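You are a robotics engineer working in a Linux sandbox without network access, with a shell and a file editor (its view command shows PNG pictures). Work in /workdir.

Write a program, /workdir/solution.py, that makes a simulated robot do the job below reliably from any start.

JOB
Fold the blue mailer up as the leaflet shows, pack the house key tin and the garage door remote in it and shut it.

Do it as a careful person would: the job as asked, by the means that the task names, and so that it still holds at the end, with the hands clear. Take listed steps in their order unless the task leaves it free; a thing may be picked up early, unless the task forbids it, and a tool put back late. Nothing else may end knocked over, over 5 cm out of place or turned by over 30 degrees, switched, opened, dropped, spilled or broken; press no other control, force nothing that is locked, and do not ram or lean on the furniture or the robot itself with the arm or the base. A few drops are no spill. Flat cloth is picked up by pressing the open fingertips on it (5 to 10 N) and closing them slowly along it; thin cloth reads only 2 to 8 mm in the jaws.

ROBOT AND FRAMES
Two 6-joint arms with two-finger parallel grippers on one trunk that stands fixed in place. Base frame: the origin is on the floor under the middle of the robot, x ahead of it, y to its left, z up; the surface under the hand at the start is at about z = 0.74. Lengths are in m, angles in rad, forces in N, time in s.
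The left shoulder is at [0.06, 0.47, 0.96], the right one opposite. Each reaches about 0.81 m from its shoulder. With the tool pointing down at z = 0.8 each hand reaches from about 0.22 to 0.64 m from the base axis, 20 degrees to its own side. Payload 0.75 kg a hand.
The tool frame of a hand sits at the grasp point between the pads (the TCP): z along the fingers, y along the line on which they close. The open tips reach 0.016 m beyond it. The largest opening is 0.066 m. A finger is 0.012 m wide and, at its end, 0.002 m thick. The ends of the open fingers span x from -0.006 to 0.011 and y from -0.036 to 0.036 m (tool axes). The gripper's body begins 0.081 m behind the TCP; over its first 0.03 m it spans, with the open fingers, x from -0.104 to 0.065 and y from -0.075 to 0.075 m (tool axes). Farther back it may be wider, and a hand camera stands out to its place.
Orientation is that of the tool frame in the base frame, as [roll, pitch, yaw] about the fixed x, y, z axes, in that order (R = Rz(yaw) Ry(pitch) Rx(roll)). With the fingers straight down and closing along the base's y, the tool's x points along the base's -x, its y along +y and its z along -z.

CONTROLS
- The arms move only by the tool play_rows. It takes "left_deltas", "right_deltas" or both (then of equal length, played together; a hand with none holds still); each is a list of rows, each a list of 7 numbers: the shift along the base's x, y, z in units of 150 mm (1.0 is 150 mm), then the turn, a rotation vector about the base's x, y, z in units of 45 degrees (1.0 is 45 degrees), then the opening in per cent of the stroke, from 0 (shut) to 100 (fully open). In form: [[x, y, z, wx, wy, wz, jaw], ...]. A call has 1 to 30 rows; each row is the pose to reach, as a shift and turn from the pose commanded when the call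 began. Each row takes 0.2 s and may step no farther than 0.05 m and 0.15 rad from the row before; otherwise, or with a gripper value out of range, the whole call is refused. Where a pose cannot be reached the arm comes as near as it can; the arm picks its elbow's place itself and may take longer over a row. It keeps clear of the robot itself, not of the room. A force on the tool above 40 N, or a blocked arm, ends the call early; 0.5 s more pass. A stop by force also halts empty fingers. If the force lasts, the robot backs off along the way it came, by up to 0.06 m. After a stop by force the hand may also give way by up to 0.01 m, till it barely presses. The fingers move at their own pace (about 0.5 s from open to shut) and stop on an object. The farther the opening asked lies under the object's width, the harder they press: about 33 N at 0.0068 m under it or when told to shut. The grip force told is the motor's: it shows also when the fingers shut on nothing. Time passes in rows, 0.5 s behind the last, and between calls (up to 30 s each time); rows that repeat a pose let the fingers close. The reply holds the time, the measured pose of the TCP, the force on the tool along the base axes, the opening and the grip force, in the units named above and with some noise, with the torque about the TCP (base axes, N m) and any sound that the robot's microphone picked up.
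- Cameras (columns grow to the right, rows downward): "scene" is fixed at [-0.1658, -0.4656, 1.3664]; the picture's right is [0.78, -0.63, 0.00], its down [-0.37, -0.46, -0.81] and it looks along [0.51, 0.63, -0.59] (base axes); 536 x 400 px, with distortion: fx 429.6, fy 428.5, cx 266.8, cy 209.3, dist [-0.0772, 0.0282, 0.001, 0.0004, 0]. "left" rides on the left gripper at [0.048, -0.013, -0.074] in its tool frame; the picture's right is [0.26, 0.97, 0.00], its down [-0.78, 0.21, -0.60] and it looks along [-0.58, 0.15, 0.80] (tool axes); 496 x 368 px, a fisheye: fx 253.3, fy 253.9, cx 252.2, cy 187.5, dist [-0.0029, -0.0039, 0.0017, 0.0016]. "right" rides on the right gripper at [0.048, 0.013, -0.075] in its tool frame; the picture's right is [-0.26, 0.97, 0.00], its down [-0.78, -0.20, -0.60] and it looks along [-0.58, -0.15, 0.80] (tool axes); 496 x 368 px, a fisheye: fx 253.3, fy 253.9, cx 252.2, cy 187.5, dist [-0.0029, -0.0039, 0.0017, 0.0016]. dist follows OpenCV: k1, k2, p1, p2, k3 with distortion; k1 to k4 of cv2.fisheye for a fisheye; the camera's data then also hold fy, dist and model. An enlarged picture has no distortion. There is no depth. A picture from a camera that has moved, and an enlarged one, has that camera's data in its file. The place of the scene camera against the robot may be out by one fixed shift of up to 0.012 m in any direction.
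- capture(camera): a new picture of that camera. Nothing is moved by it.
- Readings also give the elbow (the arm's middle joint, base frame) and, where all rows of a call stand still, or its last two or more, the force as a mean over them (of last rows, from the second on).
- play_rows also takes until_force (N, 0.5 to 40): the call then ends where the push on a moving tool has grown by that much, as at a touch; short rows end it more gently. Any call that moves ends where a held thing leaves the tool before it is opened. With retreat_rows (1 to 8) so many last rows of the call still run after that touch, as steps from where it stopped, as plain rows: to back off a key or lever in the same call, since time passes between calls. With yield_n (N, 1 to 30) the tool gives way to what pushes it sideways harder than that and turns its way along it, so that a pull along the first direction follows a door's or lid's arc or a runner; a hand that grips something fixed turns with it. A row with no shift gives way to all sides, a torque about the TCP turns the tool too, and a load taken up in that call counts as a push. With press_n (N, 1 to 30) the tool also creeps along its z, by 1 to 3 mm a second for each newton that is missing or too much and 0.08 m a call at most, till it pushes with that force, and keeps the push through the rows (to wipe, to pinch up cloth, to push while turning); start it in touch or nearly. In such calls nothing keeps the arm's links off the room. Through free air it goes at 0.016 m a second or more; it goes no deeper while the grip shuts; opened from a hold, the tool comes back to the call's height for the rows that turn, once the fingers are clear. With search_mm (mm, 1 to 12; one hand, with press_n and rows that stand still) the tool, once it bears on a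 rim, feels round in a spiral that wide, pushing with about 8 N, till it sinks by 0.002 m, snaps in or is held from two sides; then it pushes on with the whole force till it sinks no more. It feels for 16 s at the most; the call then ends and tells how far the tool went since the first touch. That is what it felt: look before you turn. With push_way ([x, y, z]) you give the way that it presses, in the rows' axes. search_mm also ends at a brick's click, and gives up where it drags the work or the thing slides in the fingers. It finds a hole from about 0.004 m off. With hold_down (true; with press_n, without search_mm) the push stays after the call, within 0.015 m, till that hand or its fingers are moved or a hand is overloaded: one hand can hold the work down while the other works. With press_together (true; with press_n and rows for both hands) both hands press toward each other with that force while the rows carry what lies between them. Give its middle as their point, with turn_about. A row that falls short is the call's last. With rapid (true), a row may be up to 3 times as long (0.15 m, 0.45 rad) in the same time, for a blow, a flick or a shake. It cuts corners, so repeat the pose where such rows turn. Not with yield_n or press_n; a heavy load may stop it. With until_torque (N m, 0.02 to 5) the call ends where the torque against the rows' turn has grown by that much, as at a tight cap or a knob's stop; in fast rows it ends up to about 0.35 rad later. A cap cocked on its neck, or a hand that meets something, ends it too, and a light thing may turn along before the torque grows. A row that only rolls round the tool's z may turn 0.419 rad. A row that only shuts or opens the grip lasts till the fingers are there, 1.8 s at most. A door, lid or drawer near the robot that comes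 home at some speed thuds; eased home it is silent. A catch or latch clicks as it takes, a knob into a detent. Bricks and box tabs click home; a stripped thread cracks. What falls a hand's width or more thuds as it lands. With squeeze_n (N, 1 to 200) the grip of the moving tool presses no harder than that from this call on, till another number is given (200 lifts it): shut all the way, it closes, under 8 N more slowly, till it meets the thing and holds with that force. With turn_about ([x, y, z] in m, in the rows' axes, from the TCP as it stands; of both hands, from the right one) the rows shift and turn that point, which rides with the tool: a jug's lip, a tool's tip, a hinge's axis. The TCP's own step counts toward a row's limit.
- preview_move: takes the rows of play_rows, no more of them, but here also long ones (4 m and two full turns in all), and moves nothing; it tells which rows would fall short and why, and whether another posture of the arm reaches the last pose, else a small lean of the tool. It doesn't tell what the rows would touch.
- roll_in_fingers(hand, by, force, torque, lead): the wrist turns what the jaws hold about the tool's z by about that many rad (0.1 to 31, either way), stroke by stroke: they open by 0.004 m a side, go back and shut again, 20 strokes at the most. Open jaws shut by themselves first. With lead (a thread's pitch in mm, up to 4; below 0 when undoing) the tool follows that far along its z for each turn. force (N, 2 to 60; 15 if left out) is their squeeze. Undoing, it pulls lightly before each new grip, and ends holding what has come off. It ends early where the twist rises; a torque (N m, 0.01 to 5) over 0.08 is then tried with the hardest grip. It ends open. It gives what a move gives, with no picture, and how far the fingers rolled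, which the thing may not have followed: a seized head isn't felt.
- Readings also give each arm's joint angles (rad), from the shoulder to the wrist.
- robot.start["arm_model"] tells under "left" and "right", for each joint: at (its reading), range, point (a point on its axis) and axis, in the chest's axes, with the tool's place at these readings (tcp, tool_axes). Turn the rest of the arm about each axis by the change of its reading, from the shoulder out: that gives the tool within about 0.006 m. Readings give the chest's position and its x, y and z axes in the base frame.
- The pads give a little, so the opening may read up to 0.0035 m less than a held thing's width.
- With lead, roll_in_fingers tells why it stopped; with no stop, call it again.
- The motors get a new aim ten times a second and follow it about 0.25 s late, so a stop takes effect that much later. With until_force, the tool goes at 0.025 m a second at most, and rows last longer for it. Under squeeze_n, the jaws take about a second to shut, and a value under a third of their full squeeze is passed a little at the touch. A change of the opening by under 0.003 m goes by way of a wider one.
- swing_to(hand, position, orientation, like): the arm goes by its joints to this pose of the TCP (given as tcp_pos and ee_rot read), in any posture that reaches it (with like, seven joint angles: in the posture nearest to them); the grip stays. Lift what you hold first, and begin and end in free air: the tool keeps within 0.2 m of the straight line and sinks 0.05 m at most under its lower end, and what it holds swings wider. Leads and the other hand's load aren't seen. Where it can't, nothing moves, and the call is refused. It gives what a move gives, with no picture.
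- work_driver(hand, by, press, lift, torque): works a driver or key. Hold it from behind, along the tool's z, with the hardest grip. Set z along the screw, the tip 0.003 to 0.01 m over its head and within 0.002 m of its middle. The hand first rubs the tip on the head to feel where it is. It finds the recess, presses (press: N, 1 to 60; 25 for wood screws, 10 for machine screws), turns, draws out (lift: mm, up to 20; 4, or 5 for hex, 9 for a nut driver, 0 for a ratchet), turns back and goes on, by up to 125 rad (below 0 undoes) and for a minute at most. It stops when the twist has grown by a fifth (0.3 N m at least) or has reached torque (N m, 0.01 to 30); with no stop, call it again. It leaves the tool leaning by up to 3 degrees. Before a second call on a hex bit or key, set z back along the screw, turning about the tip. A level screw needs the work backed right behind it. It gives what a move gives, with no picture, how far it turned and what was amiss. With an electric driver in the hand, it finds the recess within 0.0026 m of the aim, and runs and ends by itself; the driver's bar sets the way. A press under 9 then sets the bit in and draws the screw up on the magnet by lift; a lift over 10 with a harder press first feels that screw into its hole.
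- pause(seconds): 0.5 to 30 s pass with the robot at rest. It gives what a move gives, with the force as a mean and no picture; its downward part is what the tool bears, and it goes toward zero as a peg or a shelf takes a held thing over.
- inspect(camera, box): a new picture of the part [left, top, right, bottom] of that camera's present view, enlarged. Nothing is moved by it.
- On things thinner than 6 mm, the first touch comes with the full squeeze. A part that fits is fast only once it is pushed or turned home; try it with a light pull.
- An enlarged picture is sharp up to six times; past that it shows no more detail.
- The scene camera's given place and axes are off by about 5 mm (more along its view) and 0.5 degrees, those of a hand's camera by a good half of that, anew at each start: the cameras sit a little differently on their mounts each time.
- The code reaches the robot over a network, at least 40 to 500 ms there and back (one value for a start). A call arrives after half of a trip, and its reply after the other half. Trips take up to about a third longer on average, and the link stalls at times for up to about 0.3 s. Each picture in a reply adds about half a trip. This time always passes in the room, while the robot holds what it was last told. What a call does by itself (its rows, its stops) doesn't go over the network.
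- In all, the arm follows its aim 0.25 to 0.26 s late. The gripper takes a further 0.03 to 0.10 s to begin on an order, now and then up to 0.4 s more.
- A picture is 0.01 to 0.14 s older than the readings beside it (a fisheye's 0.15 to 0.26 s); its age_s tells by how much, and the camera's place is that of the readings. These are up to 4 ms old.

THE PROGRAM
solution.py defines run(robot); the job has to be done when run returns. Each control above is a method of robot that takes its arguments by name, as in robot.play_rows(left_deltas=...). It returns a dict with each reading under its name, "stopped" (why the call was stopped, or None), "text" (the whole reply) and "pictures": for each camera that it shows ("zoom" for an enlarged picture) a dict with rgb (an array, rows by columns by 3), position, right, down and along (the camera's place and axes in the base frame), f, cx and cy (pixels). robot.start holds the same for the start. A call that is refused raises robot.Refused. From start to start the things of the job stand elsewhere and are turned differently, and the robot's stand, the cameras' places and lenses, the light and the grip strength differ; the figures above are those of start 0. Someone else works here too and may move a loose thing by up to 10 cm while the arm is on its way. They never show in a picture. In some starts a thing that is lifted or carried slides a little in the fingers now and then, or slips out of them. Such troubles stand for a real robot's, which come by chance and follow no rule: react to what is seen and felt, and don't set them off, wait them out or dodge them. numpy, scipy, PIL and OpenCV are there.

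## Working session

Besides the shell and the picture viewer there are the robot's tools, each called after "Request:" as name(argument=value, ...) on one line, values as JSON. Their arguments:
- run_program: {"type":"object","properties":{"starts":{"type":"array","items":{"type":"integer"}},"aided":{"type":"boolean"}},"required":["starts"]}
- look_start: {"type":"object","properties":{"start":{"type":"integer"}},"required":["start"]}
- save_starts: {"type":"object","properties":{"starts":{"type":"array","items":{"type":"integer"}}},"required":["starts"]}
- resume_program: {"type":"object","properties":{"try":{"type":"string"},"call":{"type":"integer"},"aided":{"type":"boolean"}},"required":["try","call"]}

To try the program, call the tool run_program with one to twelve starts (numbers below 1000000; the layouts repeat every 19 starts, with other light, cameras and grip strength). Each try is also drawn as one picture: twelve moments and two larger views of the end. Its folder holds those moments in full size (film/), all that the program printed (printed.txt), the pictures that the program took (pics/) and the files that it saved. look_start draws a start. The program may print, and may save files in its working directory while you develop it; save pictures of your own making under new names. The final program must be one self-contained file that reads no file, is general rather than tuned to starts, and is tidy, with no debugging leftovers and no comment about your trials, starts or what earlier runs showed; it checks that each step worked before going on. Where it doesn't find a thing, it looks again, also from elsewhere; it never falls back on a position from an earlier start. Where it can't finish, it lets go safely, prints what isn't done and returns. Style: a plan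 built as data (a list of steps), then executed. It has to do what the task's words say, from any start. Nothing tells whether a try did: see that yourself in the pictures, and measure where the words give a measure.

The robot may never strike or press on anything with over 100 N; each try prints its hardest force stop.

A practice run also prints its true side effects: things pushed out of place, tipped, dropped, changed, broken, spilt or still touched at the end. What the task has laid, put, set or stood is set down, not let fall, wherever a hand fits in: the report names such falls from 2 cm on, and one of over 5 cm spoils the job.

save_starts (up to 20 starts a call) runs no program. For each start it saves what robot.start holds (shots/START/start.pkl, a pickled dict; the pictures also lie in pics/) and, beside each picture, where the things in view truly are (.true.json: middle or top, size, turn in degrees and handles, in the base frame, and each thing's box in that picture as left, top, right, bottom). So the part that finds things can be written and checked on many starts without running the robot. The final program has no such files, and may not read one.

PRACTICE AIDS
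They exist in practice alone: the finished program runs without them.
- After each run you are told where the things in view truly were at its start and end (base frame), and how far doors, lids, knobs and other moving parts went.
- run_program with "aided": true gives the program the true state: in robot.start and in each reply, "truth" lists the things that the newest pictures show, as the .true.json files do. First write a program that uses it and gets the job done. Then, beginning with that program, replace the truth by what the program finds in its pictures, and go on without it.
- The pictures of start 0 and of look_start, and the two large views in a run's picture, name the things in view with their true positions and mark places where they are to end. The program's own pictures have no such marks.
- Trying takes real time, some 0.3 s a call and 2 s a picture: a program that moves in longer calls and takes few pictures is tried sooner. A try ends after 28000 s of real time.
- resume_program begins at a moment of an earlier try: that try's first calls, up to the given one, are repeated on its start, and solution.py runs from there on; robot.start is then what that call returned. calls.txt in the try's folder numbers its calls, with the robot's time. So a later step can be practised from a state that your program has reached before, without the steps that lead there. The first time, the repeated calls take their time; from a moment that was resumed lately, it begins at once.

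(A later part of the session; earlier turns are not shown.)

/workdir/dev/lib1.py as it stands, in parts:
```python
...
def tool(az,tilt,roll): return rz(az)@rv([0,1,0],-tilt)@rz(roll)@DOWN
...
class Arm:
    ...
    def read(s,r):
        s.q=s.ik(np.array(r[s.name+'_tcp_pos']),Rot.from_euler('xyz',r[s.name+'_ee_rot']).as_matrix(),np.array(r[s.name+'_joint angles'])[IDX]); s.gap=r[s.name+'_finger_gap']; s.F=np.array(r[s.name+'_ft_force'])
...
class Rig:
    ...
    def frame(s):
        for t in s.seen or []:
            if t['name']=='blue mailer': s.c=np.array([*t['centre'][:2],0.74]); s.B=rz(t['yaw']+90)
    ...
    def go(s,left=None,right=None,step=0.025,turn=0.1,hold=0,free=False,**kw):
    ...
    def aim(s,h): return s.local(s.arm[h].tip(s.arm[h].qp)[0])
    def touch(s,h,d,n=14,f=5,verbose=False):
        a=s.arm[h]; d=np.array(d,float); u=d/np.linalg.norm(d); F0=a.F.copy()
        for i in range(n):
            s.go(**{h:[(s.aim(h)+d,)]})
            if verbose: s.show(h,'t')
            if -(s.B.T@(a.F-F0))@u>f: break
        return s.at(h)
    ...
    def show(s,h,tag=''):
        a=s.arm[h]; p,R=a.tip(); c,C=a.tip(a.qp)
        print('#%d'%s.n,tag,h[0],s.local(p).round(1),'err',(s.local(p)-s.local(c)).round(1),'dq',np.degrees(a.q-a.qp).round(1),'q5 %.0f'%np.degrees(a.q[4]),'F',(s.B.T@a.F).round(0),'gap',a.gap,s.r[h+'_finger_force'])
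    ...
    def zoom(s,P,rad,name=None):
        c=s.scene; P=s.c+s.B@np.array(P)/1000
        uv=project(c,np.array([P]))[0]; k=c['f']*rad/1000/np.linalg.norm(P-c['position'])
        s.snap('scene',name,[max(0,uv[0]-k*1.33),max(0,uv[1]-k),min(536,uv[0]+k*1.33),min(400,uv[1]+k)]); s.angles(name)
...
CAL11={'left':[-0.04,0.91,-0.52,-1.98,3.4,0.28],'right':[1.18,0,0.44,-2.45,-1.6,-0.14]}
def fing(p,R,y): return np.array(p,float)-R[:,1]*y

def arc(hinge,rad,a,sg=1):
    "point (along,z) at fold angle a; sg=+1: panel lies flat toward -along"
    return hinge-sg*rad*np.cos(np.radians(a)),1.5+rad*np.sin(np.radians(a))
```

```bash
cd /workdir; cat dev/pnp.py; cat dev/kin.py; cat dev/e5.py; ls runs/008_start11 runs/008_start11/pics; cat runs/008_start11/calls.txt
```

```text
import sys; sys.path.insert(0,'/workdir/dev')
from lib0 import *
from scipy.ndimage import map_coordinates
HALF=[(-93,0),(-94.5,5.5),(-98.5,9.5),(-104,11),(-104.3,80.8),(-102.3,80.8),(-101,97.5),(-86.5,122.2),(-53.5,122.2),(-49.7,118),(-49.7,89),(-48,89),(-48,142),(-44.2,142),(-41,204),(-10,204),(-8.5,207),(8.5,207),(10,204),(41,204),(44.2,142),(48,142),(48,89),(49.7,89),(49.7,118),(53.5,122.2),(86.5,122.2),(101,97.5),(102.3,80.8),(104.6,80.8),(104.6,73),(107.3,73),(108.3,80.7),(111.3,88),(117,96.4),(125,104.7),(134,113),(144.7,120.8),(170,120.8),(187.3,73),(194.3,73),(194.3,67.3),(223.7,67.3),(232,65.4),(239.6,61),(244.3,53.7),(246,45.5),(246,0)]
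POLY=np.array(HALF+[(u,-v) for u,v in HALF[-2:0:-1]])/1000
def samples(poly,step=0.004):
    P=[];N=[]
    for a,b in zip(poly,np.roll(poly,-1,0)):
        L=np.linalg.norm(b-a)
        if L<0.006: continue
        t=(b-a)/L; n=max(1,int((L-0.002)/step))
        for s in (np.arange(n)+.5)/n: P.append(a+t*(0.001+s*(L-0.002))); N.append([-t[1],t[0]])
    return np.array(P),np.array(N)
SP,SN=samples(POLY)
def camof(pic): return np.array(pic['position'],float),Rot.from_matrix(np.array([pic['right'],pic['down'],pic['along']]).T).as_matrix()
def withpose(pic,p,R): return {**pic,'position':p,'right':R[:,0],'down':R[:,1],'along':R[:,2]}
def fit(pic,c,yaw,draw=None):
    im=cv2.GaussianBlur(pic['rgb'].astype('f4'),(0,0),0.7); D=im[...,0]-im[...,2]; S=im[...,0]+im[...,2]+10
    Rb=rz(yaw); P=np.c_[SP,np.zeros(len(SP))]@Rb.T+[c[0],c[1],0]; N=np.c_[SN,np.zeros(len(SN))]@Rb.T; T=np.cross([0,0,1],N)
    p,R=camof(pic); H,W=D.shape
    for rad in (40,30,20,12,8,5,4,4):
        P[:,2]=np.where(((p-P)*N).sum(1)>0,0.740,0.743)
        cam=withpose(pic,p,R); uv=project(cam,P); t=project(cam,P+T*1e-3)-uv; n=np.c_[t[:,1],-t[:,0]]; n/=np.linalg.norm(n,axis=1)[:,None]
        n*=np.sign(((project(cam,P+N*1e-3)-uv)*n).sum(1))[:,None]
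        s=np.arange(-rad-3,rad+3.1,0.5); X=uv[:,None]+s[None,:,None]*n[:,None]
        d=map_coordinates(D,[X[...,1],X[...,0]],order=1,cval=0); q=d/map_coordinates(S,[X[...,1],X[...,0]],order=1,cval=1e3)
        ok=(q[:,:-12]<-0.12)&(q[:,12:]>0.15)&(d[:,12:]>25); mid=(d[:,:-12]+d[:,12:])/2
        sc=np.where(ok,(d[:,8:-4]-d[:,4:-8])*np.exp(-(s[6:-6]/rad)**2),0); k=sc.argmax(1); i=np.arange(len(k)); good=sc[i,k]>0
        off=s[6:-6][k]+np.clip((mid[i,k]-d[:,6:-6][i,k])/np.maximum((d[:,8:-4]-d[:,4:-8])[i,k]/2,1),-1,1)
        tgt=uv+off[:,None]*n
        if good.sum()<15: return None
        for it in range(4):
            f=lambda x:((project(withpose(pic,p+x[:3],Rot.from_rotvec(x[3:]).as_matrix()@R),P[good])-tgt[good])*n[good]).sum(1)
            r=f(np.zeros(6)); J=np.array([(f(e*1e-5)-r)/1e-5 for e in np.eye(6)]).T
            w=1/(1+(r/max(0.6,rad/6))**2); A=J.T@(J*w[:,None])
            x=-np.linalg.solve(A+np.diag([1/.02**2]*3+[1/.1**2]*3)*(rad/4)**2,J.T@(w*r)); p=p+x[:3]; R=Rot.from_rotvec(x[3:]).as_matrix()@R
    if draw:
        o=cv2.resize(pic['rgb'][...,::-1],None,fx=2,fy=2)
        for a,g in zip(project(withpose(pic,p,R),P),good): cv2.circle(o,(int(a[0]*2+1),int(a[1]*2+1)),1,(0,255,0) if g else (0,0,255),-1)
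        cv2.imwrite(draw,o)
    return p,R,int((abs(r)<1).sum()),np.median(abs(r)),np.sqrt(np.diag(np.linalg.inv(A)))
if __name__=='__main__':
    import glob
    out={}
    for f in sorted(glob.glob('runs/005*/left*.pkl')+glob.glob('runs/005*/right*.pkl')):
        pic,r,cmd,tr=pickle.load(open(f,'rb')); h='left' if 'left' in f else 'right'
        res=fit(pic,[0.37,0.053],-7,'/tmp/'+f.split('/')[-1][:-3]+'png')
        if res is None: print(f,None); continue
        p,R,n,m,sd=res; p0,R0=camof(pic); dR=R@R0.T; tcp=np.array(r[h+'_tcp_pos']); t=p+dR@(tcp-p0)
        print(f[-11:-4],n,round(m,2),'dTCP',((t-tcp)*1000).round(1),'dR',np.degrees(Rot.from_matrix(dR).as_rotvec()).round(1),'sd',(sd[:3]*1000).round(1),np.round(r[h+'_joint angles'],2)[[0,1,3,4,5,6]])
        out[f]=(h,r[h+'_joint angles'],tcp,r[h+'_ee_rot'],t,dR,sd,n)
    pickle.dump(out,open('/tmp/cal.pkl','wb'))
import sys; sys.path.insert(0,'/workdir/dev')
from lib0 import *
IDX=[0,1,3,4,5,6]
class Kin:
    def __init__(s,m,chest):
        s.q0=np.array(m['at'])[IDX]; s.pt=np.array(m['point'])[IDX]+chest; s.ax=np.array(m['axis'])[IDX]; s.ax/=np.linalg.norm(s.ax,axis=1)[:,None]
        s.tcp=np.array(m['tcp'])+chest; s.R=Rot.from_matrix(np.array(m['tool_axes']).T).as_matrix(); s.lim=np.array(m['range'])[IDX]
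    def fk(s,q,full=False):
        R=np.eye(3); t=np.zeros(3); A=[];P=[]
        for i in range(6):
            A.append(R@s.ax[i]); P.append(R@s.pt[i]+t)
            E=Rot.from_rotvec(s.ax[i]*(q[i]-s.q0[i])).as_matrix(); t=t+R@(s.pt[i]-E@s.pt[i]); R=R@E
        p=R@s.tcp+t
        return (p,R@s.R,np.array(A),np.array(P)) if full else (p,R@s.R)
    def jac(s,q):
        p,R,A,P=s.fk(q,True); return np.r_[np.cross(A,p-P).T,A.T]
    def ik(s,p,R,q):
        q=np.array(q,float)
        for i in range(30):
            a,B=s.fk(q); e=np.r_[p-a,Rot.from_matrix(R@B.T).as_rotvec()]; J=s.jac(q)
            d=np.linalg.solve(J.T@J+1e-6*np.eye(6),J.T@e); q+=d/max(1,abs(d).max()/0.3)
            if abs(d).max()<1e-6: break
        return q
    def grav(s,q):
        p,R,A,P=s.fk(q,True)
        ms=[(1,0.8,(P[1]+P[2])/2),(2,0.35,P[2]+(P[4]-P[2])*0.35),(3,0.4,P[2]+(P[4]-P[2])*0.85),(4,0.12,P[4]+R[:,2]*0.04),(5,0.7,P[4]+R[:,2]*0.11-R[:,0]*0.012)]
        return np.array([sum(np.cross(c-P[i],[0,0,-9.81*m])@A[i] for k,m,c in ms if k>=i) for i in range(6)])
if __name__=='__main__':
    from scipy.optimize import least_squares
    import glob
    st=pickle.load(open('runs/005_start11/start.pkl','rb')); cal=pickle.load(open('/tmp/cal.pkl','rb'))
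    for h in ('left','right'):
        K=Kin(st['arm_model'][h],np.array(st['chest position'])); D=[(f,)+v for f,v in cal.items() if v[0]==h]
        Q=[np.array(d[2])[IDX] for d in D]
        print('fk err',np.abs([K.fk(q)[0]-d[3] for q,d in zip(Q,D)]).max(0)*1000)
        prev=None
        for q,d in list(zip(Q,D))[:(20 if h=='left' else 12)]:
            pic,r,cmd,tr=pickle.load(open(d[0],'rb')); qc=K.ik(*cmd[h],q)
            if prev is not None and h=='left': print('move',np.degrees(qc-prev).round(0),'q-qc',np.degrees(q-qc).round(2),'g',K.grav(q).round(2))
            prev=qc
        for mode in range(3):
            def res(x):
                o=[]
                for q,d in zip(Q,D):
                    g=K.grav(q); qt=q+x[:6]+(mode>0)*x[12:18]*g+(mode>1)*x[18:24]*np.tanh(g/0.05); p,R=K.fk(qt); p0,R0=K.fk(q)
                    p=p+R@x[6:9]; R=R@Rot.from_rotvec(x[9:12]).as_matrix()
                    o.append(np.r_[(p-p0-(d[5]-d[3])-x[24:27])*1000,Rot.from_matrix(R@R0.T@d[6].T).as_rotvec()*200])
                return np.r_[np.ravel(o),x[:6]/.05,x[6:9]/.003,x[9:12]/.01,x[12:24]/.05,x[24:27]/.0005]
            x=least_squares(res,np.zeros(27),loss='soft_l1').x; r=res(x)[:len(Q)*6].reshape(-1,6)
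            print(h,mode,'rms',r.std(0).round(2),'off',np.degrees(x[:6]).round(2),'cam',(x[6:9]*1000).round(1),np.degrees(x[9:12]).round(2),'comp',np.degrees(x[12:18]).round(2),'bl',np.degrees(x[18:24]).round(2))
def run(robot):
    g=Rig(robot,CAL11); g.frame()
    RL=tool(-90,30,90)
    RR=tool(0,8,90)
    sg=np.sign(-RR[0,1]); V=-62; J=[66]
    F=lambda u,z:(fing((u,V,z),RR,sg*J[0]/2),)
    at=lambda:g.at('right')+RR[:,1]*sg*g.arm['right'].gap*500
    g.go(left=[((0,60,100),),((20,62,50),RL,0)],right=[((-60,-100,150),),(F(-108,40)[0],RR,66)],free=True)
    g.go(left=[((20,62,6),)],right=[F(-108,5)],free=True)
    g.touch('left',(0,0,-3),f=10); g.show('left')
    g.touch('right',(0,0,-1.5),f=3); g.show('right'); print(at())
    g.go(right=[(None,None,0)],hold=4,squeeze_n=8); g.show('right'); print(at()); g.snap('right','a'); 
    for z in (5,15,25,35):
        g.go(right=[F(-108+z*0.2,z)],step=0.003); g.show('right'); print(at()); g.zoom((-50,0,20),120,'a%02d'%z)
    J[0]=66
    g.go(right=[F(-72,30)+(None,66)],step=0.01,squeeze_n=200)
    for k,(u,z) in enumerate([(-49,35),(-30,35),(-15,28),(-8,12)]):
        g.go(right=[F(-60,35),F(u,z)],step=0.01); g.show('right'); g.zoom((-50,0,20),120,'b%d'%k)
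        g.go(right=[F(-60,35),F(-90,25)],step=0.02); g.zoom((-50,0,20),120,'c%d'%k)
    robot.pause(seconds=10); g.zoom((-50,0,20),120,'d')
    g.show('left')
runs/008_start11:
b200.pkl
b200.png
b204.pkl
b204.png
b208.pkl
b208.png
c03.pkl
c03.png
c07.pkl
c07.png
c12.pkl
c12.png
c22.pkl
c22.png
c35.pkl
c35.png
calls.txt
film
film.png
pics
printed.txt
solution.py
z35.pkl
z35.png

runs/008_start11/pics:
000_left.json
000_left.png
000_right.json
000_right.png
000_scene.json
000_scene.png
026_right.json
026_right.png
029_right.json
029_right.png
032_right.json
032_right.png
035_right.json
035_right.png
037_right.json
037_right.png
039_right.json
039_right.png
041_right.json
041_right.png
044_right.json
044_right.png
045_zoom.json
045_zoom.png
1 3.6 s play_rows
2 4.7 s play_rows
3 5.6 s play_rows
4 6.5 s play_rows
5 7.4 s play_rows
6 8.3 s play_rows
7 9.2 s play_rows
8 10.1 s play_rows
9 11.0 s play_rows
10 11.9 s play_rows
11 12.9 s play_rows
12 13.8 s play_rows
13 14.7 s play_rows
14 15.6 s play_rows
15 16.5 s play_rows
16 17.4 s play_rows
17 18.3 s play_rows
18 19.2 s play_rows
19 20.1 s play_rows
20 21.0 s play_rows
21 22.3 s play_rows
22 22.5 s capture
23 23.5 s play_rows
24 24.4 s play_rows
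25 24.6 s capture
26 25.7 s play_rows
27 26.6 s play_rows
28 26.8 s capture
29 27.8 s play_rows
30 28.0 s capture
31 29.2 s play_rows
32 29.4 s capture
33 30.6 s play_rows
34 30.8 s capture
35 32.4 s play_rows
36 32.6 s capture
37 34.9 s play_rows
38 35.1 s capture
39 35.4 s inspect
```

```bash
cd /workdir; cat dev/e3.py; cat runs/008_start11/printed.txt | tail -40; ls start0/pics shots/11 shots/11/pics; python3 -c "
import json
t=json.load(open('shots/11/pics/000_scene.true.json'))
for x in (t if isinstance(t,list) else t.get('things',t)): print(x)
"; ls pics
```

```text
def tool(az,tilt,roll):
    return rz(az)@rv([0,1,0],-tilt)@rz(roll)@DOWN
def run(robot):
    g=Rig(robot); log=[]
    for h in g.cmd: g.cmd[h]=(g.cmd[h][0],DOWN)
    def rec(tag): log.append((tag,dict(g.cmd),{k:v for k,v in g.r.items() if k not in('pictures','truth')}))
    P={'left':np.array([0.33,0.15,0.82]),'right':np.array([0.33,-0.15,0.82])}; R={'left':tool(-70,30,0),'right':tool(70,30,0)}
    def go(d,w=(0,0,0),**kw):
        g.go(**{h:[(P[h]+d,Rot.from_rotvec(np.radians(w)).as_matrix()@R[h],0)] for h in P},**kw)
    go(np.zeros(3)); rec('in')
    for i in range(3): g.r=robot.pause(seconds=1); rec('pause')
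    for ax in (2,0,1):
        for s in [1,2,3,4,5,6,5,4,3,2,1,0,-1,0,1,2]:
            go(np.eye(3)[ax]*s*0.005); rec('xyz'[ax]+str(s))
        go(np.zeros(3))
    for ax in (0,1,2):
        for s in [1,2,3,2,1,0,-1,0]:
            go(np.zeros(3),np.eye(3)[ax]*s*1.5); rec('w'+'xyz'[ax]+str(s))
    for s in list(range(40,120,8))+list(range(112,30,-8)):
        go(np.array([0,0,-s/1000])); rec('d%d'%s)
    pickle.dump((robot.start['arm_model'],log),open('log.pkl','wb'))
#3  l [ 0.  18.9  6.2] err [0. 0. 0.] dq [0. 0. 0. 0. 0. 0.] q5 41 F [-3.  3.  1.] gap 0.0001
#3  r [  20.5 -188.9   29.8] err [0. 0. 0.] dq [0. 0. 0. 0. 0. 0.] q5 41 F [-2. -2.  2.] gap 0.0658
#4 t l [-0.3 17.9  4.8] err [-0.4 -1.   0.1] dq [ 0.1 -0.   0.  -0.  -0.1  0.1] q5 41 F [-3.  2.  1.] gap 0.0001
#5 t l [ 0.  17.6  3.9] err [-0.  -1.2  0.7] dq [ 0.1 -0.1  0.  -0.  -0.2  0.1] q5 41 F [-1.  2.  1.] gap 0.0001
#6 t l [ 0.7 15.7  3.6] err [ 0.6 -3.2  1.9] dq [ 0.2 -0.1 -0.1 -0.  -0.4  0.2] q5 40 F [-1.  1.  1.] gap 0.0001
#7 t l [ 0.7 15.7  2.2] err [ 0.6 -3.2  2. ] dq [ 0.2 -0.2 -0.1 -0.  -0.4  0.2] q5 40 F [0. 2. 1.] gap 0.0001
#8 t l [-0.  15.   1.2] err [-0.1 -3.9  2.5] dq [ 0.3 -0.2 -0.1 -0.1 -0.3 -0.1] q5 40 F [-3.  3.  3.] gap 0.0001
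#9 t l [ 0.2 14.8  0.8] err [ 0.2 -4.1  3.5] dq [ 0.3 -0.3 -0.2 -0.1 -0.1 -0.1] q5 40 F [-5.  6.  7.] gap 0.0001
#10 t l [ 0.8 14.2  1.3] err [ 0.8 -4.7  5.6] dq [ 0.3 -0.5 -0.3 -0.1  0.  -0.2] q5 40 F [-4.  4.  8.] gap 0.0001
#11 t l [ 0.6 14.   1.3] err [ 0.6 -4.9  7.1] dq [ 0.3 -0.7 -0.3  0.   0.2 -0.2] q5 40 F [-6.  6. 11.] gap 0.0001
#12 t l [ 0.3 14.3  0.3] err [ 0.2 -4.6  7.6] dq [ 0.3 -0.7 -0.3  0.   0.4 -0.1] q5 40 F [-5.  5. 13.] gap 0.0001
#13 t r [  21.2 -188.2   29.3] err [0.6 0.7 0.4] dq [-0.   0.  -0.1  0.1  0.1  0.1] q5 41 F [-0. -0.  1.] gap 0.0658
#14 t r [  21.5 -188.1   29.4] err [1.  0.8 1.6] dq [-0.  -0.1 -0.1  0.1  0.  -0.1] q5 41 F [0. 0. 2.] gap 0.0658
#15 t r [  21.5 -188.2   28.7] err [0.9 0.7 1.8] dq [-0.  -0.2 -0.1 -0.  -0.   0. ] q5 41 F [-1. -0.  1.] gap 0.0658
#16 t r [  22.2 -188.9   27.6] err [ 1.7 -0.   1.7] dq [-0.1 -0.2 -0.   0.1 -0.1 -0. ] q5 41 F [-1. -0.  2.] gap 0.0658
#17 t r [  21.8 -188.9   27. ] err [1.3 0.  2.2] dq [-0.1 -0.3  0.  -0.1  0.   0. ] q5 41 F [-0.  0.  1.] gap 0.0658
#18 t r [  21.8 -188.7   26.7] err [1.3 0.2 2.8] dq [-0.1 -0.4  0.1  0.   0.1  0.1] q5 41 F [-2. -1.  4.] gap 0.0657
#19 t r [  22.1 -189.    26.7] err [ 1.5 -0.1  3.8] dq [-0.2 -0.5  0.1 -0.2  0.2  0.2] q5 42 F [-1. -4.  6.] gap 0.0658
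#20 t r [  21.8 -188.9   26.2] err [ 1.3 -0.   4.4] dq [-0.2 -0.6  0.1 -0.2  0.3  0.5] q5 42 F [-3. -6. 10.] gap 0.0657
z 0.931887658871716
#21 -208 r [  14.4 -189.4   26.3] err [-3.6 -2.6 -0.6] dq [ 0.1 -0.5  0.6 -0.8 -0.5  0.6] q5 41 F [ 3.  1. -4.] gap 0.0662
     [([0.371, 0.051, 0.741], -97.0, 0)]
#23 -206 r [  15.3 -187.5   26.9] err [-2.7 -2.7  0. ] dq [ 0.1 -0.6  0.7 -0.1 -0.6  0.2] q5 40 F [-3. -5. -1.] gap 0.0662
#24 -204 r [  18.1 -186.4   27.5] err [ 0.1 -3.6  0.6] dq [-0.1 -0.7  0.5 -0.6 -0.8  0.9] q5 40 F [-3. -9.  2.] gap 0.0662
     [([0.372, 0.051, 0.741], -96.0, 0)]
#26 -202 r [  20.  -186.5   26.8] err [ 2.  -5.7 -0.1] dq [-0.4 -0.7  0.7 -0.  -1.   0.4] q5 40 F [ -3. -11.   3.] gap 0.0662
#27 -200 r [  20.5 -186.4   26.2] err [ 2.5 -7.6 -0.7] dq [-0.7 -0.7  1.   0.3 -0.8  0. ] q5 40 F [ -3. -15.  12.] gap 0.0662
     [([0.372, 0.052, 0.741], -96.0, 0)]
#29 -200 r [  20.4 -185.9   26.2] err [ 2.4 -7.7 -3. ] dq [-0.7 -0.3  0.6 -0.6 -0.8  0.2] q5 39 F [ -1. -10.  -1.] gap 0.0662
     [([0.372, 0.052, 0.741], -96.0, 0)]
#31 -200 r [  19.7 -186.3   28.8] err [ 1.7 -8.5 -4.4] dq [-0.8 -0.1  0.5 -1.3 -0.9  0.4] q5 39 F [ 3. -7. -3.] gap 0.0662
    riw=1 row=1 rwt=1 [([0.372, 0.052, 0.741], -96.0, 0)]
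#33 -200 r [  19.6 -185.4   32.5] err [ 1.6 -8.6 -5.7] dq [-0.8  0.1  0.5 -1.1 -0.7  0.1] q5 39 F [ 3. -8. -4.] gap 0.0662
    riw=3 rwt=3 [([0.372, 0.052, 0.741], -96.0, 0)]
#35 -200 r [  21.  -182.8   42.1] err [  3.  -10.   -6.1] dq [-0.8 -0.1  0.6 -1.3 -1.4  0.4] q5 38 F [ -1. -14.  -1.] gap 0.0662
    riw=8 rwt=7 [([0.373, 0.052, 0.741], -96.0, 0)]
#37 -200 r [  24.4 -167.9   62.4] err [ 6.4 -9.1  1.2] dq [-1.1 -1.   0.6 -1.6 -1.   0.7] q5 36 F [ -2. -16.   7.] gap 0.0662
    riw=30 rwt=8 [([0.375, 0.057, 0.741], -95.0, 0)]
   z35 riw=30 rwt=8 [([0.375, 0.057, 0.741], -95.0, 0)]
#39  l [ 5.6 16.6  1.1] err [ 5.6 -2.3  8.4] dq [-0.2 -0.7 -0.6 -0.3  0.3 -0.3] q5 40 F [-3.  8. 12.] gap 0.0001
shots/11:
pics
start.pkl

shots/11/pics:
000_left.json
000_left.png
000_left.true.json
000_right.json
000_right.png
000_right.true.json
000_scene.json
000_scene.png
000_scene.true.json

start0/pics:
000_left.json
000_left.png
000_right.json
000_right.png
000_scene.json
000_scene.png
{'name': 'blue mailer', 'centre': [0.37, 0.053, 0.741], 'size': [0.166, 0.093, 0.003], 'yaw': -97.0, 'tilt': 0, 'foot_top_z': [0.74, 0.743], 'box': [244, 174, 293, 236]}
{'name': 'house key tin', 'centre': [0.443, 0.358, 0.748], 'size': [0.082, 0.05, 0.016], 'yaw': 157.0, 'tilt': 0, 'foot_top_z': [0.74, 0.756], 'box': [219, 109, 236, 130]}
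{'name': 'blue mailer inside', 'top': [0.373, 0.052, 0.743], 'size': [0.122, 0.066], 'yaw': -97.0}
{'name': 'garage door remote', 'centre': [0.381, -0.262, 0.748], 'size': [0.072, 0.044, 0.016], 'yaw': -5.0, 'tilt': 0, 'foot_top_z': [0.74, 0.756], 'box': [346, 265, 370, 293]}
{'name': 'blue mailer right wall top', 'centre': [0.353, -0.091, 0.741], 'moves': 'turns', 'axis': [-0.99, 0.12, 0.0], 'pivot': [0.353, -0.088, 0.741], 'now': -0.0, 'shut_open': [90.0, 0.0], 'box': [293, 241, 307, 253]}
{'name': 'blue mailer right outer wall', 'centre': [0.356, -0.059, 0.741], 'moves': 'turns', 'axis': [-0.99, 0.12, 0.0], 'pivot': [0.36, -0.03, 0.741], 'now': -0.0, 'shut_open': [90.0, 0.0], 'box': [279, 226, 305, 252]}
{'name': 'blue mailer right inner wall', 'centre': [0.349, -0.122, 0.741], 'handles': [[0.346, -0.143, 0.741]], 'moves': 'turns', 'axis': [-0.99, 0.12, 0.0], 'pivot': [0.352, -0.094, 0.741], 'now': -0.0, 'shut_open': [90.0, 0.0], 'box': [294, 242, 308, 259]}
{'name': 'blue mailer right front ear', 'centre': [0.284, -0.038, 0.741], 'handles': [[0.286, -0.053, 0.741]], 'moves': 'turns', 'axis': [-0.99, 0.12, 0.0], 'pivot': [0.284, -0.018, 0.741], 'now': -0.0, 'shut_open': [90.0, 0.0], 'box': [263, 236, 286, 256]}
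{'name': 'blue mailer right back ear', 'centre': [0.431, -0.055, 0.741], 'handles': [[0.426, -0.069, 0.741]], 'moves': 'turns', 'axis': [-0.99, 0.12, 0.0], 'pivot': [0.436, -0.036, 0.741], 'now': 0.0, 'shut_open': [90.0, 0.0]}
{'name': 'blue mailer front wall', 'centre': [0.295, 0.062, 0.741], 'moves': 'turns', 'axis': [0.12, 0.99, 0.0], 'pivot': [0.323, 0.058, 0.741], 'now': 0.0, 'shut_open': [90.0, 0.0], 'box': [230, 193, 278, 248]}
{'name': 'blue mailer back wall', 'centre': [0.445, 0.044, 0.741], 'moves': 'turns', 'axis': [-0.12, -0.99, 0.0], 'pivot': [0.416, 0.047, 0.741], 'now': -0.0, 'shut_open': [90.0, 0.0], 'box': [269, 164, 316, 202]}
{'name': 'blue mailer right lid wing', 'centre': [0.507, -0.057, 0.741], 'handles': [[0.513, -0.078, 0.741]], 'moves': 'turns', 'axis': [-0.99, 0.12, 0.0], 'pivot': [0.508, -0.036, 0.741], 'now': 0.0, 'shut_open': [90.0, 0.0], 'box': [319, 193, 331, 204]}
{'name': 'blue mailer lid', 'centre': [0.518, 0.035, 0.741], 'moves': 'turns', 'axis': [-0.12, -0.99, 0.0], 'pivot': [0.473, 0.04, 0.741], 'now': -0.0, 'shut_open': [90.0, 0.0], 'box': [287, 148, 338, 201]}
{'name': 'blue mailer left front ear', 'centre': [0.308, 0.161, 0.741], 'handles': [[0.313, 0.175, 0.741]], 'moves': 'turns', 'axis': [0.99, -0.12, 0.0], 'pivot': [0.303, 0.141, 0.741], 'now': -0.0, 'shut_open': [90.0, 0.0], 'box': [225, 184, 244, 204]}
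{'name': 'blue mailer left outer wall', 'centre': [0.383, 0.164, 0.741], 'moves': 'turns', 'axis': [0.99, -0.12, 0.0], 'pivot': [0.379, 0.135, 0.741], 'now': -0.0, 'shut_open': [90.0, 0.0], 'box': [233, 159, 269, 192]}
{'name': 'blue mailer left wall top', 'centre': [0.387, 0.197, 0.741], 'moves': 'turns', 'axis': [0.99, -0.12, 0.0], 'pivot': [0.386, 0.193, 0.741], 'now': -0.0, 'shut_open': [90.0, 0.0], 'box': [233, 159, 256, 177]}
m0.png
m1.png
ortho_raw.png
```

View /workdir/runs/008_start11/z35.png

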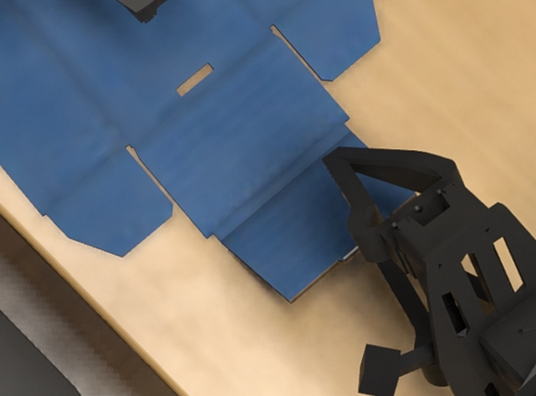

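View /workdir/start0/pics/000_scene.png

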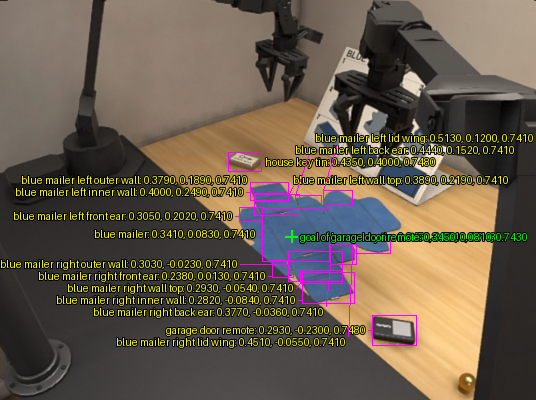

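```bash
cd /workdir; cat > dev/e6.py <<'EOF'

def run(robot):
    g=Rig(robot,CAL11); g.frame()
    RL=tool(-90,30,90); RR=tool(90,50,-90)
    sg=-np.sign(RR[2,1]); U=22
    F=lambda v,z,R=RR:(fing((U,v,z),R,sg*33),)
    at=lambda:(g.at('right')+RR[:,1]*sg*33).round(1)
    g.go(left=[((0,60,100),),((U,15,50),RL,0)],right=[((0,-180,150),),(F(-212,40)[0],RR,66)],free=True)
    g.go(left=[((U,15,6),)],right=[F(-210,5)],free=True)
    g.touch('left',(0,0,-3),f=11); g.show('left')
    g.touch('right',(0,0,-1.5),f=4); g.show('right'); z=at()[2]; print(at())
    g.go(right=[F(-208,z+2),F(-198,z+1.5)],step=0.003); g.show('right'); print(at())
    g.go(right=[F(*arc(-148,50,a)) for a in (5,10,20,30,40,50,60)],step=0.004); g.show('right'); print(at()); g.zoom((0,-140,20),110,'a')
    g.go(right=[F(*arc(-148,75,60)),F(-210,30)],step=0.01); g.zoom((0,-140,20),110,'b')
    R2=tool(90,35,0)
    g.go(right=[((0,-240,40),),((0,-230,25),R2,0)],free=True)
    for k,(v,z) in enumerate([(-150,25),(-130,25),(-110,25),(-95,25),(-84,25),(-72,25)]):
        g.go(right=[((0,v-40,8),),((0,v-10,10),),((0,v,z),)],step=0.012); g.show('right'); g.zoom((0,-110,30),110,'c%d'%k)
        g.go(right=[((0,v-60,10),),((0,-200,8),)],step=0.02,free=True); g.zoom((0,-110,30),110,'d%d'%k)
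    robot.pause(seconds=20); g.zoom((0,-110,30),110,'e')
    g.show('left')
EOF
cat dev/lib1.py dev/e6.py > solution.py
```

```text
(no output)
```

Request:
run_program(starts=[11], aided=true)

```text
start 11: the program ran to its end; ended at 82 s after 44 calls; force stops 1, the hardest at 40 N; side effects: keybox is still touched; picture: runs/012_start11/film.png
truly, at the start (base frame, m): blue mailer middle [0.37, 0.053, 0.741], turned -97.0 degrees; house key tin middle [0.443, 0.358, 0.748], turned 157.0 degrees; blue mailer inside top [0.373, 0.052, 0.743], turned -97.0 degrees; garage door remote middle [0.381, -0.262, 0.748], turned -5.0 degrees; blue mailer right wall top middle [0.353, -0.091, 0.741], turned to -0.0 degrees (shut 90.0, open 0.0); blue mailer right outer wall middle [0.356, -0.059, 0.741], turned to -0.0 degrees (shut 90.0, open 0.0); blue mailer right inner wall middle [0.349, -0.122, 0.741], turned to -0.0 degrees (shut 90.0, open 0.0); blue mailer right front ear middle [0.284, -0.038, 0.741], turned to -0.0 degrees (shut 90.0, open 0.0); blue mailer right back ear middle [0.431, -0.055, 0.741], turned to 0.0 degrees (shut 90.0, open 0.0); blue mailer front wall middle [0.295, 0.062, 0.741], turned to 0.0 degrees (shut 90.0, open 0.0); blue mailer back wall middle [0.445, 0.044, 0.741], turned to -0.0 degrees (shut 90.0, open 0.0); blue mailer right lid wing middle [0.507, -0.057, 0.741], turned to 0.0 degrees (shut 90.0, open 0.0); blue mailer lid middle [0.518, 0.035, 0.741], turned to -0.0 degrees (shut 90.0, open 0.0); blue mailer left front ear middle [0.308, 0.161, 0.741], turned to -0.0 degrees (shut 90.0, open 0.0); blue mailer left outer wall middle [0.383, 0.164, 0.741], turned to -0.0 degrees (shut 90.0, open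 0.0); blue mailer left wall top middle [0.387, 0.197, 0.741], turned to -0.0 degrees (shut 90.0, open 0.0)
truly, at the end (base frame, m): blue mailer middle [0.39, 0.088, 0.741], turned -99.0 degrees; house key tin middle [0.443, 0.358, 0.748], turned 157.0 degrees; blue mailer inside top [0.394, 0.088, 0.743], turned -99.0 degrees; garage door remote middle [0.381, -0.262, 0.748], turned -5.0 degrees; blue mailer back wall middle [0.465, 0.076, 0.741], turned to -0.0 degrees (shut 90.0, open 0.0); blue mailer right inner wall middle [0.361, -0.086, 0.742], turned to 0.1 degrees (shut 90.0, open 0.0); blue mailer right outer wall middle [0.372, -0.023, 0.742], turned to 0.0 degrees (shut 90.0, open 0.0); blue mailer right back ear middle [0.447, -0.022, 0.742], turned to 0.2 degrees (shut 90.0, open 0.0); blue mailer front wall middle [0.316, 0.1, 0.742], turned to 0.2 degrees (shut 90.0, open 0.0); blue mailer right wall top middle [0.367, -0.055, 0.742], turned to -0.1 degrees (shut 90.0, open 0.0); blue mailer right front ear middle [0.301, 0.002, 0.742], turned to 0.2 degrees (shut 90.0, open 0.0); blue mailer lid middle [0.537, 0.064, 0.741], turned to 0.0 degrees (shut 90.0, open 0.0); blue mailer left back ear middle [0.479, 0.175, 0.742], turned to 0.0 degrees (shut 90.0, open 0.0); blue mailer left outer wall middle [0.408, 0.199, 0.742], turned to 0.0 degrees (shut 90.0, open 0.0); blue mailer right lid wing middle [0.522, -0.027, 0.742], turned to 0.2 degrees (shut 90.0, open 0.0); blue mailer left front ear middle [0.333, 0.199, 0.742], turned to 0.0 degrees (shut 90.0, open 0.0)
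truly, parts that move: blue mailer right wall top turns from 90 (shut) to 0 (open) degrees: -0 at the start, -0.3 to 0.3 on the way, -0.1 at the end; blue mailer right outer wall turns from 90 (shut) to 0 (open) degrees: -0 at the start, -0 to 0.1 on the way, 0 at the end; blue mailer right inner wall turns from 90 (shut) to 0 (open) degrees: -0 at the start, -0 to 0.9 on the way, 0.1 at the end; blue mailer right front ear turns from 90 (shut) to 0 (open) degrees: -0 at the start, -0 to 0.3 on the way, 0.2 at the end; blue mailer right back ear turns from 90 (shut) to 0 (open) degrees: 0 at the start, 0 to 0.2 on the way, 0.2 at the end; blue mailer front wall turns from 90 (shut) to 0 (open) degrees: 0 at the start, 0 to 0.2 on the way, 0.2 at the end; blue mailer back wall turns from 90 (shut) to 0 (open) degrees: -0 at the start, -0 to -0 on the way, -0 at the end; blue mailer right lid wing turns from 90 (shut) to 0 (open) degrees: 0 at the start, 0 to 0.2 on the way, 0.2 at the end
#8  l [24.1  7.6  0.3] err [ 3.1 -4.3 10.7] dq [-0.  -1.  -0.   1.1  0.2 -0.9] q5 32 F [-6.  6. 13.] gap 0.0001 22.6
#12  r [  22.1 -185.5   28.9] err [-0.3  1.6  2.6] dq [ 0.2 -0.3 -0.  -0.1 -0.   0.2] q5 41 F [-2. -3.  6.] gap 0.0657 0.0
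[  22.1 -206.7    3.6]
#13  r [  22.2 -178.6   30.6] err [ 0.2 -1.8  0.2] dq [-0.1 -0.3  0.3  0.2 -0.3  0.4] q5 40 F [-3. -2.  2.] gap 0.0658 0.0
[  22.2 -199.8    5.3]
#14  r [  22.3 -152.9   68.2] err [ 0.3 -1.1 -1.9] dq [ 0.2 -0.1  0.1 -0.3 -0.9  0.3] q5 36 F [-0.  0. -3.] gap 0.0658 0.1
[  22.3 -174.1   42.9]
   a  [([0.372, 0.048, 0.741], -97.0, 0)]
   b  [([0.373, 0.048, 0.741], -97.0, 0)]
#19  r [  -1.4 -150.5   21. ] err [-1.4 -0.5 -4. ] dq [ 0.1  0.5  0.3  1.6 -0.3 -1.2] q5 26 F [ 0.  1. -1.] gap 0.0 22.3
   c0  [([0.373, 0.048, 0.741], -97.0, 0)]
   d0  [([0.373, 0.048, 0.741], -97.0, 0)]
#23  r [  -1.6 -126.4   22. ] err [-1.6  3.6 -3. ] dq [ 0.3  0.8 -0.8  0.   0.3  0.4] q5 26 F [-0. -0. -2.] gap 0.0 23.5
   c1  [([0.375, 0.049, 0.741], -97.0, 0)]
   d1  [([0.375, 0.049, 0.741], -97.0, 0)]
STOPPED stopped in row 7 (right hand): the force on the tool passed its limit at 40 N (the reading
#27  r [   4.7 -140.4    7.7] err [0. 0. 0.] dq [0. 0. 0. 0. 0. 0.] q5 25 F [1. 2. 0.] gap 0.0 0.0
   c2 riw=1 [([0.376, 0.05, 0.741], -97.0, 0)]
   d2  [([0.375, 0.048, 0.741], -97.0, 0)]
#31  r [  0.2 -97.7  19.6] err [ 0.2 -2.7 -5.4] dq [-0.1  0.5  0.1 -0.2 -0.1 -0.4] q5 25 F [-1.  0. -2.] gap 0.0 0.1
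   c3  [([0.381, 0.064, 0.741], -98.0, 0)]
   d3  [([0.381, 0.064, 0.741], -98.0, 0)]
#35  r [ -1.  -85.3  19.5] err [-1.  -1.3 -5.5] dq [ 0.1  0.6  0.1  0.  -0.4 -0.3] q5 26 F [ 0. -0. -3.] gap 0.0 0.0
   c4  [([0.385, 0.075, 0.741], -99.0, 0)]
   d4  [([0.384, 0.071, 0.741], -98.0, 0)]
#39  r [  0.3 -74.   19.2] err [ 0.3 -2.  -5.8] dq [-0.1  0.7 -0.3 -1.   0.1  0.7] q5 26 F [ 1. -1. -2.] gap 0.0 0.1
   c5  [([0.391, 0.092, 0.741], -99.0, 0)]
   d5  [([0.39, 0.088, 0.741], -99.0, 0)]
   e  [([0.39, 0.088, 0.741], -99.0, 0)]
#43  l [28.8  8.1  1.1] err [ 7.7 -3.9 11.6] dq [-0.3 -0.9 -0.5  1.3  0.  -1. ] q5 32 F [1. 1. 1.] gap 0.0001 22.8
```

```bash
cd /workdir; python3 - <<'EOF'
s=open('dev/e6.py').read()
s=s.replace("    g.touch('right',(0,0,-1.5),f=4); g.show('right'); z=at()[2]; print(at())\n","""    zs=[]
    for i in range(14):
        g.go(right=[(g.aim('right')+(0,0,-1.5),)]); zs.append(at()[2]); e=g.at('right')[2]-g.aim('right')[2]
        if e>4.5 and len(zs)>2 and zs[-3]-zs[-1]<0.9: break
    g.show('right'); z=at()[2]; print(zs)
""").replace("F(-208,z+2),F(-198,z+1.5)","F(-208,z+0.3),F(-198,z+0.3)")
s=s.replace("    R2=tool(90,35,0)\n","    R2=tool(90,35,0)\n    if not any(t.get('now',0)>5 for t in g.seen): return\n")
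open('dev/e6.py','w').write(s)
EOF
cat dev/lib1.py dev/e6.py > solution.py
```

```text
(no output)
```

Request:
run_program(starts=[11], aided=true)

```text
start 11: the program ran to its end; ended at 25 s after 18 calls; force stops 0; side effects: keybox is still touched; picture: runs/013_start11/film.png
truly, at the start (base frame, m): blue mailer middle [0.37, 0.053, 0.741], turned -97.0 degrees; house key tin middle [0.443, 0.358, 0.748], turned 157.0 degrees; blue mailer inside top [0.373, 0.052, 0.743], turned -97.0 degrees; garage door remote middle [0.381, -0.262, 0.748], turned -5.0 degrees; blue mailer right wall top middle [0.353, -0.091, 0.741], turned to -0.0 degrees (shut 90.0, open 0.0); blue mailer right outer wall middle [0.356, -0.059, 0.741], turned to -0.0 degrees (shut 90.0, open 0.0); blue mailer right inner wall middle [0.349, -0.122, 0.741], turned to -0.0 degrees (shut 90.0, open 0.0); blue mailer right front ear middle [0.284, -0.038, 0.741], turned to -0.0 degrees (shut 90.0, open 0.0); blue mailer right back ear middle [0.431, -0.055, 0.741], turned to 0.0 degrees (shut 90.0, open 0.0); blue mailer front wall middle [0.295, 0.062, 0.741], turned to 0.0 degrees (shut 90.0, open 0.0); blue mailer back wall middle [0.445, 0.044, 0.741], turned to -0.0 degrees (shut 90.0, open 0.0); blue mailer right lid wing middle [0.507, -0.057, 0.741], turned to 0.0 degrees (shut 90.0, open 0.0); blue mailer lid middle [0.518, 0.035, 0.741], turned to -0.0 degrees (shut 90.0, open 0.0); blue mailer left front ear middle [0.308, 0.161, 0.741], turned to -0.0 degrees (shut 90.0, open 0.0); blue mailer left outer wall middle [0.383, 0.164, 0.741], turned to -0.0 degrees (shut 90.0, open 0.0); blue mailer left wall top middle [0.387, 0.197, 0.741], turned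 to -0.0 degrees (shut 90.0, open 0.0)
truly, at the end (base frame, m): blue mailer middle [0.373, 0.047, 0.741], turned -97.0 degrees; house key tin middle [0.443, 0.358, 0.748], turned 157.0 degrees; blue mailer inside top [0.377, 0.047, 0.743], turned -97.0 degrees; garage door remote middle [0.381, -0.262, 0.748], turned -5.0 degrees; blue mailer back wall middle [0.448, 0.039, 0.741], turned to 0.0 degrees (shut 90.0, open 0.0); blue mailer right inner wall middle [0.352, -0.128, 0.742], turned to 0.0 degrees (shut 90.0, open 0.0); blue mailer right wall top middle [0.356, -0.096, 0.742], turned to -0.0 degrees (shut 90.0, open 0.0); blue mailer left back ear middle [0.458, 0.138, 0.741], turned to 0.0 degrees (shut 90.0, open 0.0); blue mailer left outer wall middle [0.386, 0.159, 0.741], turned to 0.0 degrees (shut 90.0, open 0.0); blue mailer front wall middle [0.298, 0.056, 0.742], turned to 0.0 degrees (shut 90.0, open 0.0); blue mailer right outer wall middle [0.36, -0.064, 0.742], turned to 0.0 degrees (shut 90.0, open 0.0); blue mailer lid middle [0.521, 0.03, 0.742], turned to 0.0 degrees (shut 90.0, open 0.0); blue mailer right back ear middle [0.435, -0.061, 0.742], turned to 0.0 degrees (shut 90.0, open 0.0); blue mailer left wall top middle [0.39, 0.191, 0.742], turned to -0.0 degrees (shut 90.0, open 0.0); blue mailer left front ear middle [0.311, 0.155, 0.742], turned to 0.0 degrees (shut 90.0, open 0.0); blue mailer left lid wing middle [0.532, 0.122, 0.742], turned to -0.0 degrees (shut 90.0, open 0.0)
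truly, parts that move: blue mailer right wall top turns from 90 (shut) to 0 (open) degrees: -0 at the start, -0 to -0 on the way, -0 at the end; blue mailer right outer wall turns from 90 (shut) to 0 (open) degrees: -0 at the start, -0 to -0 on the way, 0 at the end; blue mailer right inner wall turns from 90 (shut) to 0 (open) degrees: -0 at the start, -0 to -0 on the way, 0 at the end; blue mailer right front ear turns from 90 (shut) to 0 (open) degrees: -0 at the start, -0 to -0 on the way, -0 at the end; blue mailer right back ear turns from 90 (shut) to 0 (open) degrees: 0 at the start, 0 to 0 on the way, 0 at the end; blue mailer front wall turns from 90 (shut) to 0 (open) degrees: 0 at the start, 0 to 0 on the way, 0 at the end; blue mailer back wall turns from 90 (shut) to 0 (open) degrees: -0 at the start, -0 to -0 on the way, 0 at the end; blue mailer right lid wing turns from 90 (shut) to 0 (open) degrees: 0 at the start, 0 to 0 on the way, 0 at the end
#8  l [24.2  7.5  0.3] err [ 3.2 -4.5 10.7] dq [-0.  -1.  -0.2  1.   0.3 -0.8] q5 32 F [-6.  6. 13.] gap 0.0001 22.6
#13  r [  22.2 -184.8   29.4] err [-0.1  2.3  4.6] dq [ 0.2 -0.6  0.1  0.3  0.1 -0.1] q5 41 F [-2. -1.  5.] gap 0.0658 0.1
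[np.float64(6.8), np.float64(4.9), np.float64(4.3), np.float64(4.3), np.float64(4.1)]
#14  r [  22.3 -178.4   29.2] err [ 0.3 -1.6 -0.5] dq [ 0.  -0.2  0.4  0.7 -0.4 -0.4] q5 40 F [-1. -2.  2.] gap 0.0657 0.0
[  22.3 -199.6    3.9]
#15  r [  21.3 -152.9   68.7] err [-0.7 -1.1 -1.4] dq [ 0.1 -0.1  0.2 -0.2 -0.5 -0. ] q5 36 F [-1. -1. -2.] gap 0.0658 0.0
[  21.3 -174.1   43.4]
   a  [([0.373, 0.048, 0.741], -97.0, 0)]
   b  [([0.373, 0.047, 0.741], -97.0, 0)]
```

```bash
cd /workdir; python3 - <<'EOF'
s=open('dev/e6.py').read()
s=s.replace("right=[F(-210,5)],free=True)","right=[F(-218,15)],free=True)")
s=s.replace("    zs=[]\n","    g.zoom((0,-80,0),150); g.frame(); g.go(right=[F(-212,4)],free=True)\n    zs=[]\n").replace("print(zs)","print(np.round(zs,1))")
open('dev/e6.py','w').write(s)
EOF
cat dev/lib1.py dev/e6.py > solution.py
```

```text
(no output)
```

Request:
run_program(starts=[11], aided=true)

```text
start 11: the program ran to its end; ended at 28 s after 22 calls; force stops 0; side effects: keybox is still touched; picture: runs/014_start11/film.png
truly, at the start (base frame, m): blue mailer middle [0.37, 0.053, 0.741], turned -97.0 degrees; house key tin middle [0.443, 0.358, 0.748], turned 157.0 degrees; blue mailer inside top [0.373, 0.052, 0.743], turned -97.0 degrees; garage door remote middle [0.381, -0.262, 0.748], turned -5.0 degrees; blue mailer right wall top middle [0.353, -0.091, 0.741], turned to -0.0 degrees (shut 90.0, open 0.0); blue mailer right outer wall middle [0.356, -0.059, 0.741], turned to -0.0 degrees (shut 90.0, open 0.0); blue mailer right inner wall middle [0.349, -0.122, 0.741], turned to -0.0 degrees (shut 90.0, open 0.0); blue mailer right front ear middle [0.284, -0.038, 0.741], turned to -0.0 degrees (shut 90.0, open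 0.0); blue mailer right back ear middle [0.431, -0.055, 0.741], turned to 0.0 degrees (shut 90.0, open 0.0); blue mailer front wall middle [0.295, 0.062, 0.741], turned to 0.0 degrees (shut 90.0, open 0.0); blue mailer back wall middle [0.445, 0.044, 0.741], turned to -0.0 degrees (shut 90.0, open 0.0); blue mailer right lid wing middle [0.507, -0.057, 0.741], turned to 0.0 degrees (shut 90.0, open 0.0); blue mailer lid middle [0.518, 0.035, 0.741], turned to -0.0 degrees (shut 90.0, open 0.0); blue mailer left front ear middle [0.308, 0.161, 0.741], turned to -0.0 degrees (shut 90.0, open 0.0); blue mailer left outer wall middle [0.383, 0.164, 0.741], turned to -0.0 degrees (shut 90.0, open 0.0); blue mailer left wall top middle [0.387, 0.197, 0.741], turned to -0.0 degrees (shut 90.0, open 0.0)
truly, at the end (base frame, m): blue mailer middle [0.374, 0.048, 0.741], turned -97.0 degrees; house key tin middle [0.443, 0.358, 0.748], turned 157.0 degrees; blue mailer inside top [0.378, 0.047, 0.743], turned -97.0 degrees; garage door remote middle [0.381, -0.262, 0.748], turned -5.0 degrees; blue mailer back wall middle [0.449, 0.039, 0.742], turned to 0.0 degrees (shut 90.0, open 0.0); blue mailer right inner wall middle [0.354, -0.127, 0.742], turned to 0.0 degrees (shut 90.0, open 0.0); blue mailer right wall top middle [0.357, -0.096, 0.742], turned to -0.1 degrees (shut 90.0, open 0.0); blue mailer left back ear middle [0.459, 0.139, 0.742], turned to 0.0 degrees (shut 90.0, open 0.0); blue mailer left outer wall middle [0.387, 0.16, 0.742], turned to 0.1 degrees (shut 90.0, open 0.0); blue mailer front wall middle [0.299, 0.057, 0.742], turned to 0.1 degrees (shut 90.0, open 0.0); blue mailer right outer wall middle [0.361, -0.064, 0.742], turned to 0.0 degrees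 (shut 90.0, open 0.0); blue mailer lid middle [0.522, 0.031, 0.742], turned to -0.0 degrees (shut 90.0, open 0.0); blue mailer right back ear middle [0.436, -0.06, 0.742], turned to 0.0 degrees (shut 90.0, open 0.0); blue mailer left wall top middle [0.391, 0.192, 0.742], turned to -0.0 degrees (shut 90.0, open 0.0); blue mailer left front ear middle [0.312, 0.156, 0.742], turned to 0.0 degrees (shut 90.0, open 0.0); blue mailer left lid wing middle [0.533, 0.123, 0.742], turned to -0.0 degrees (shut 90.0, open 0.0)
truly, parts that move: blue mailer right wall top turns from 90 (shut) to 0 (open) degrees: -0 at the start, -0.1 to -0 on the way, -0.1 at the end; blue mailer right outer wall turns from 90 (shut) to 0 (open) degrees: -0 at the start, -0 to -0 on the way, 0 at the end; blue mailer right inner wall turns from 90 (shut) to 0 (open) degrees: -0 at the start, -0 to -0 on the way, 0 at the end; blue mailer right front ear turns from 90 (shut) to 0 (open) degrees: -0 at the start, -0 to -0 on the way, 0 at the end; blue mailer right back ear turns from 90 (shut) to 0 (open) degrees: 0 at the start, 0 to 0 on the way, 0 at the end; blue mailer front wall turns from 90 (shut) to 0 (open) degrees: 0 at the start, 0 to 0.1 on the way, 0.1 at the end; blue mailer back wall turns from 90 (shut) to 0 (open) degrees: -0 at the start, -0 to -0 on the way, 0 at the end; blue mailer right lid wing turns from 90 (shut) to 0 (open) degrees: 0 at the start, 0 to 0 on the way, 0 at the end
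#8  l [24.6  7.1  0.4] err [ 2.8 -4.3 10.9] dq [ 0.2 -1.2  0.1  0.3 -0.3  0.5] q5 32 F [-5.  6. 14.] gap 0.0001 22.6
   None  [([0.372, 0.049, 0.741], -97.0, 0)]
#17  r [  22.7 -191.3   25.9] err [ 1.7 -0.2  5.8] dq [-0.4 -0.7  0.1 -0.7  0.6  0.9] q5 42 F [ -6. -11.  16.] gap 0.0649 0.0
[3.3 2.4 1.2 1.1 1.1 0.7 0.6]
#18  r [  24.  -182.1   27.9] err [ 2.  -5.3  1.8] dq [-0.8 -0.5  0.7 -0.2  0.2  0.3] q5 40 F [ -7. -17.  15.] gap 0.0658 0.1
[  24.  -203.3    2.7]
#19  r [  20.9 -152.4   68. ] err [-1.1 -0.6 -2.1] dq [ 0.2  0.   0.1 -0.3 -0.5 -0.2] q5 36 F [-1. -0. -3.] gap 0.0659 0.1
[  20.9 -173.6   42.7]
   a  [([0.374, 0.048, 0.741], -97.0, 0)]
   b  [([0.374, 0.048, 0.741], -97.0, 0)]
```

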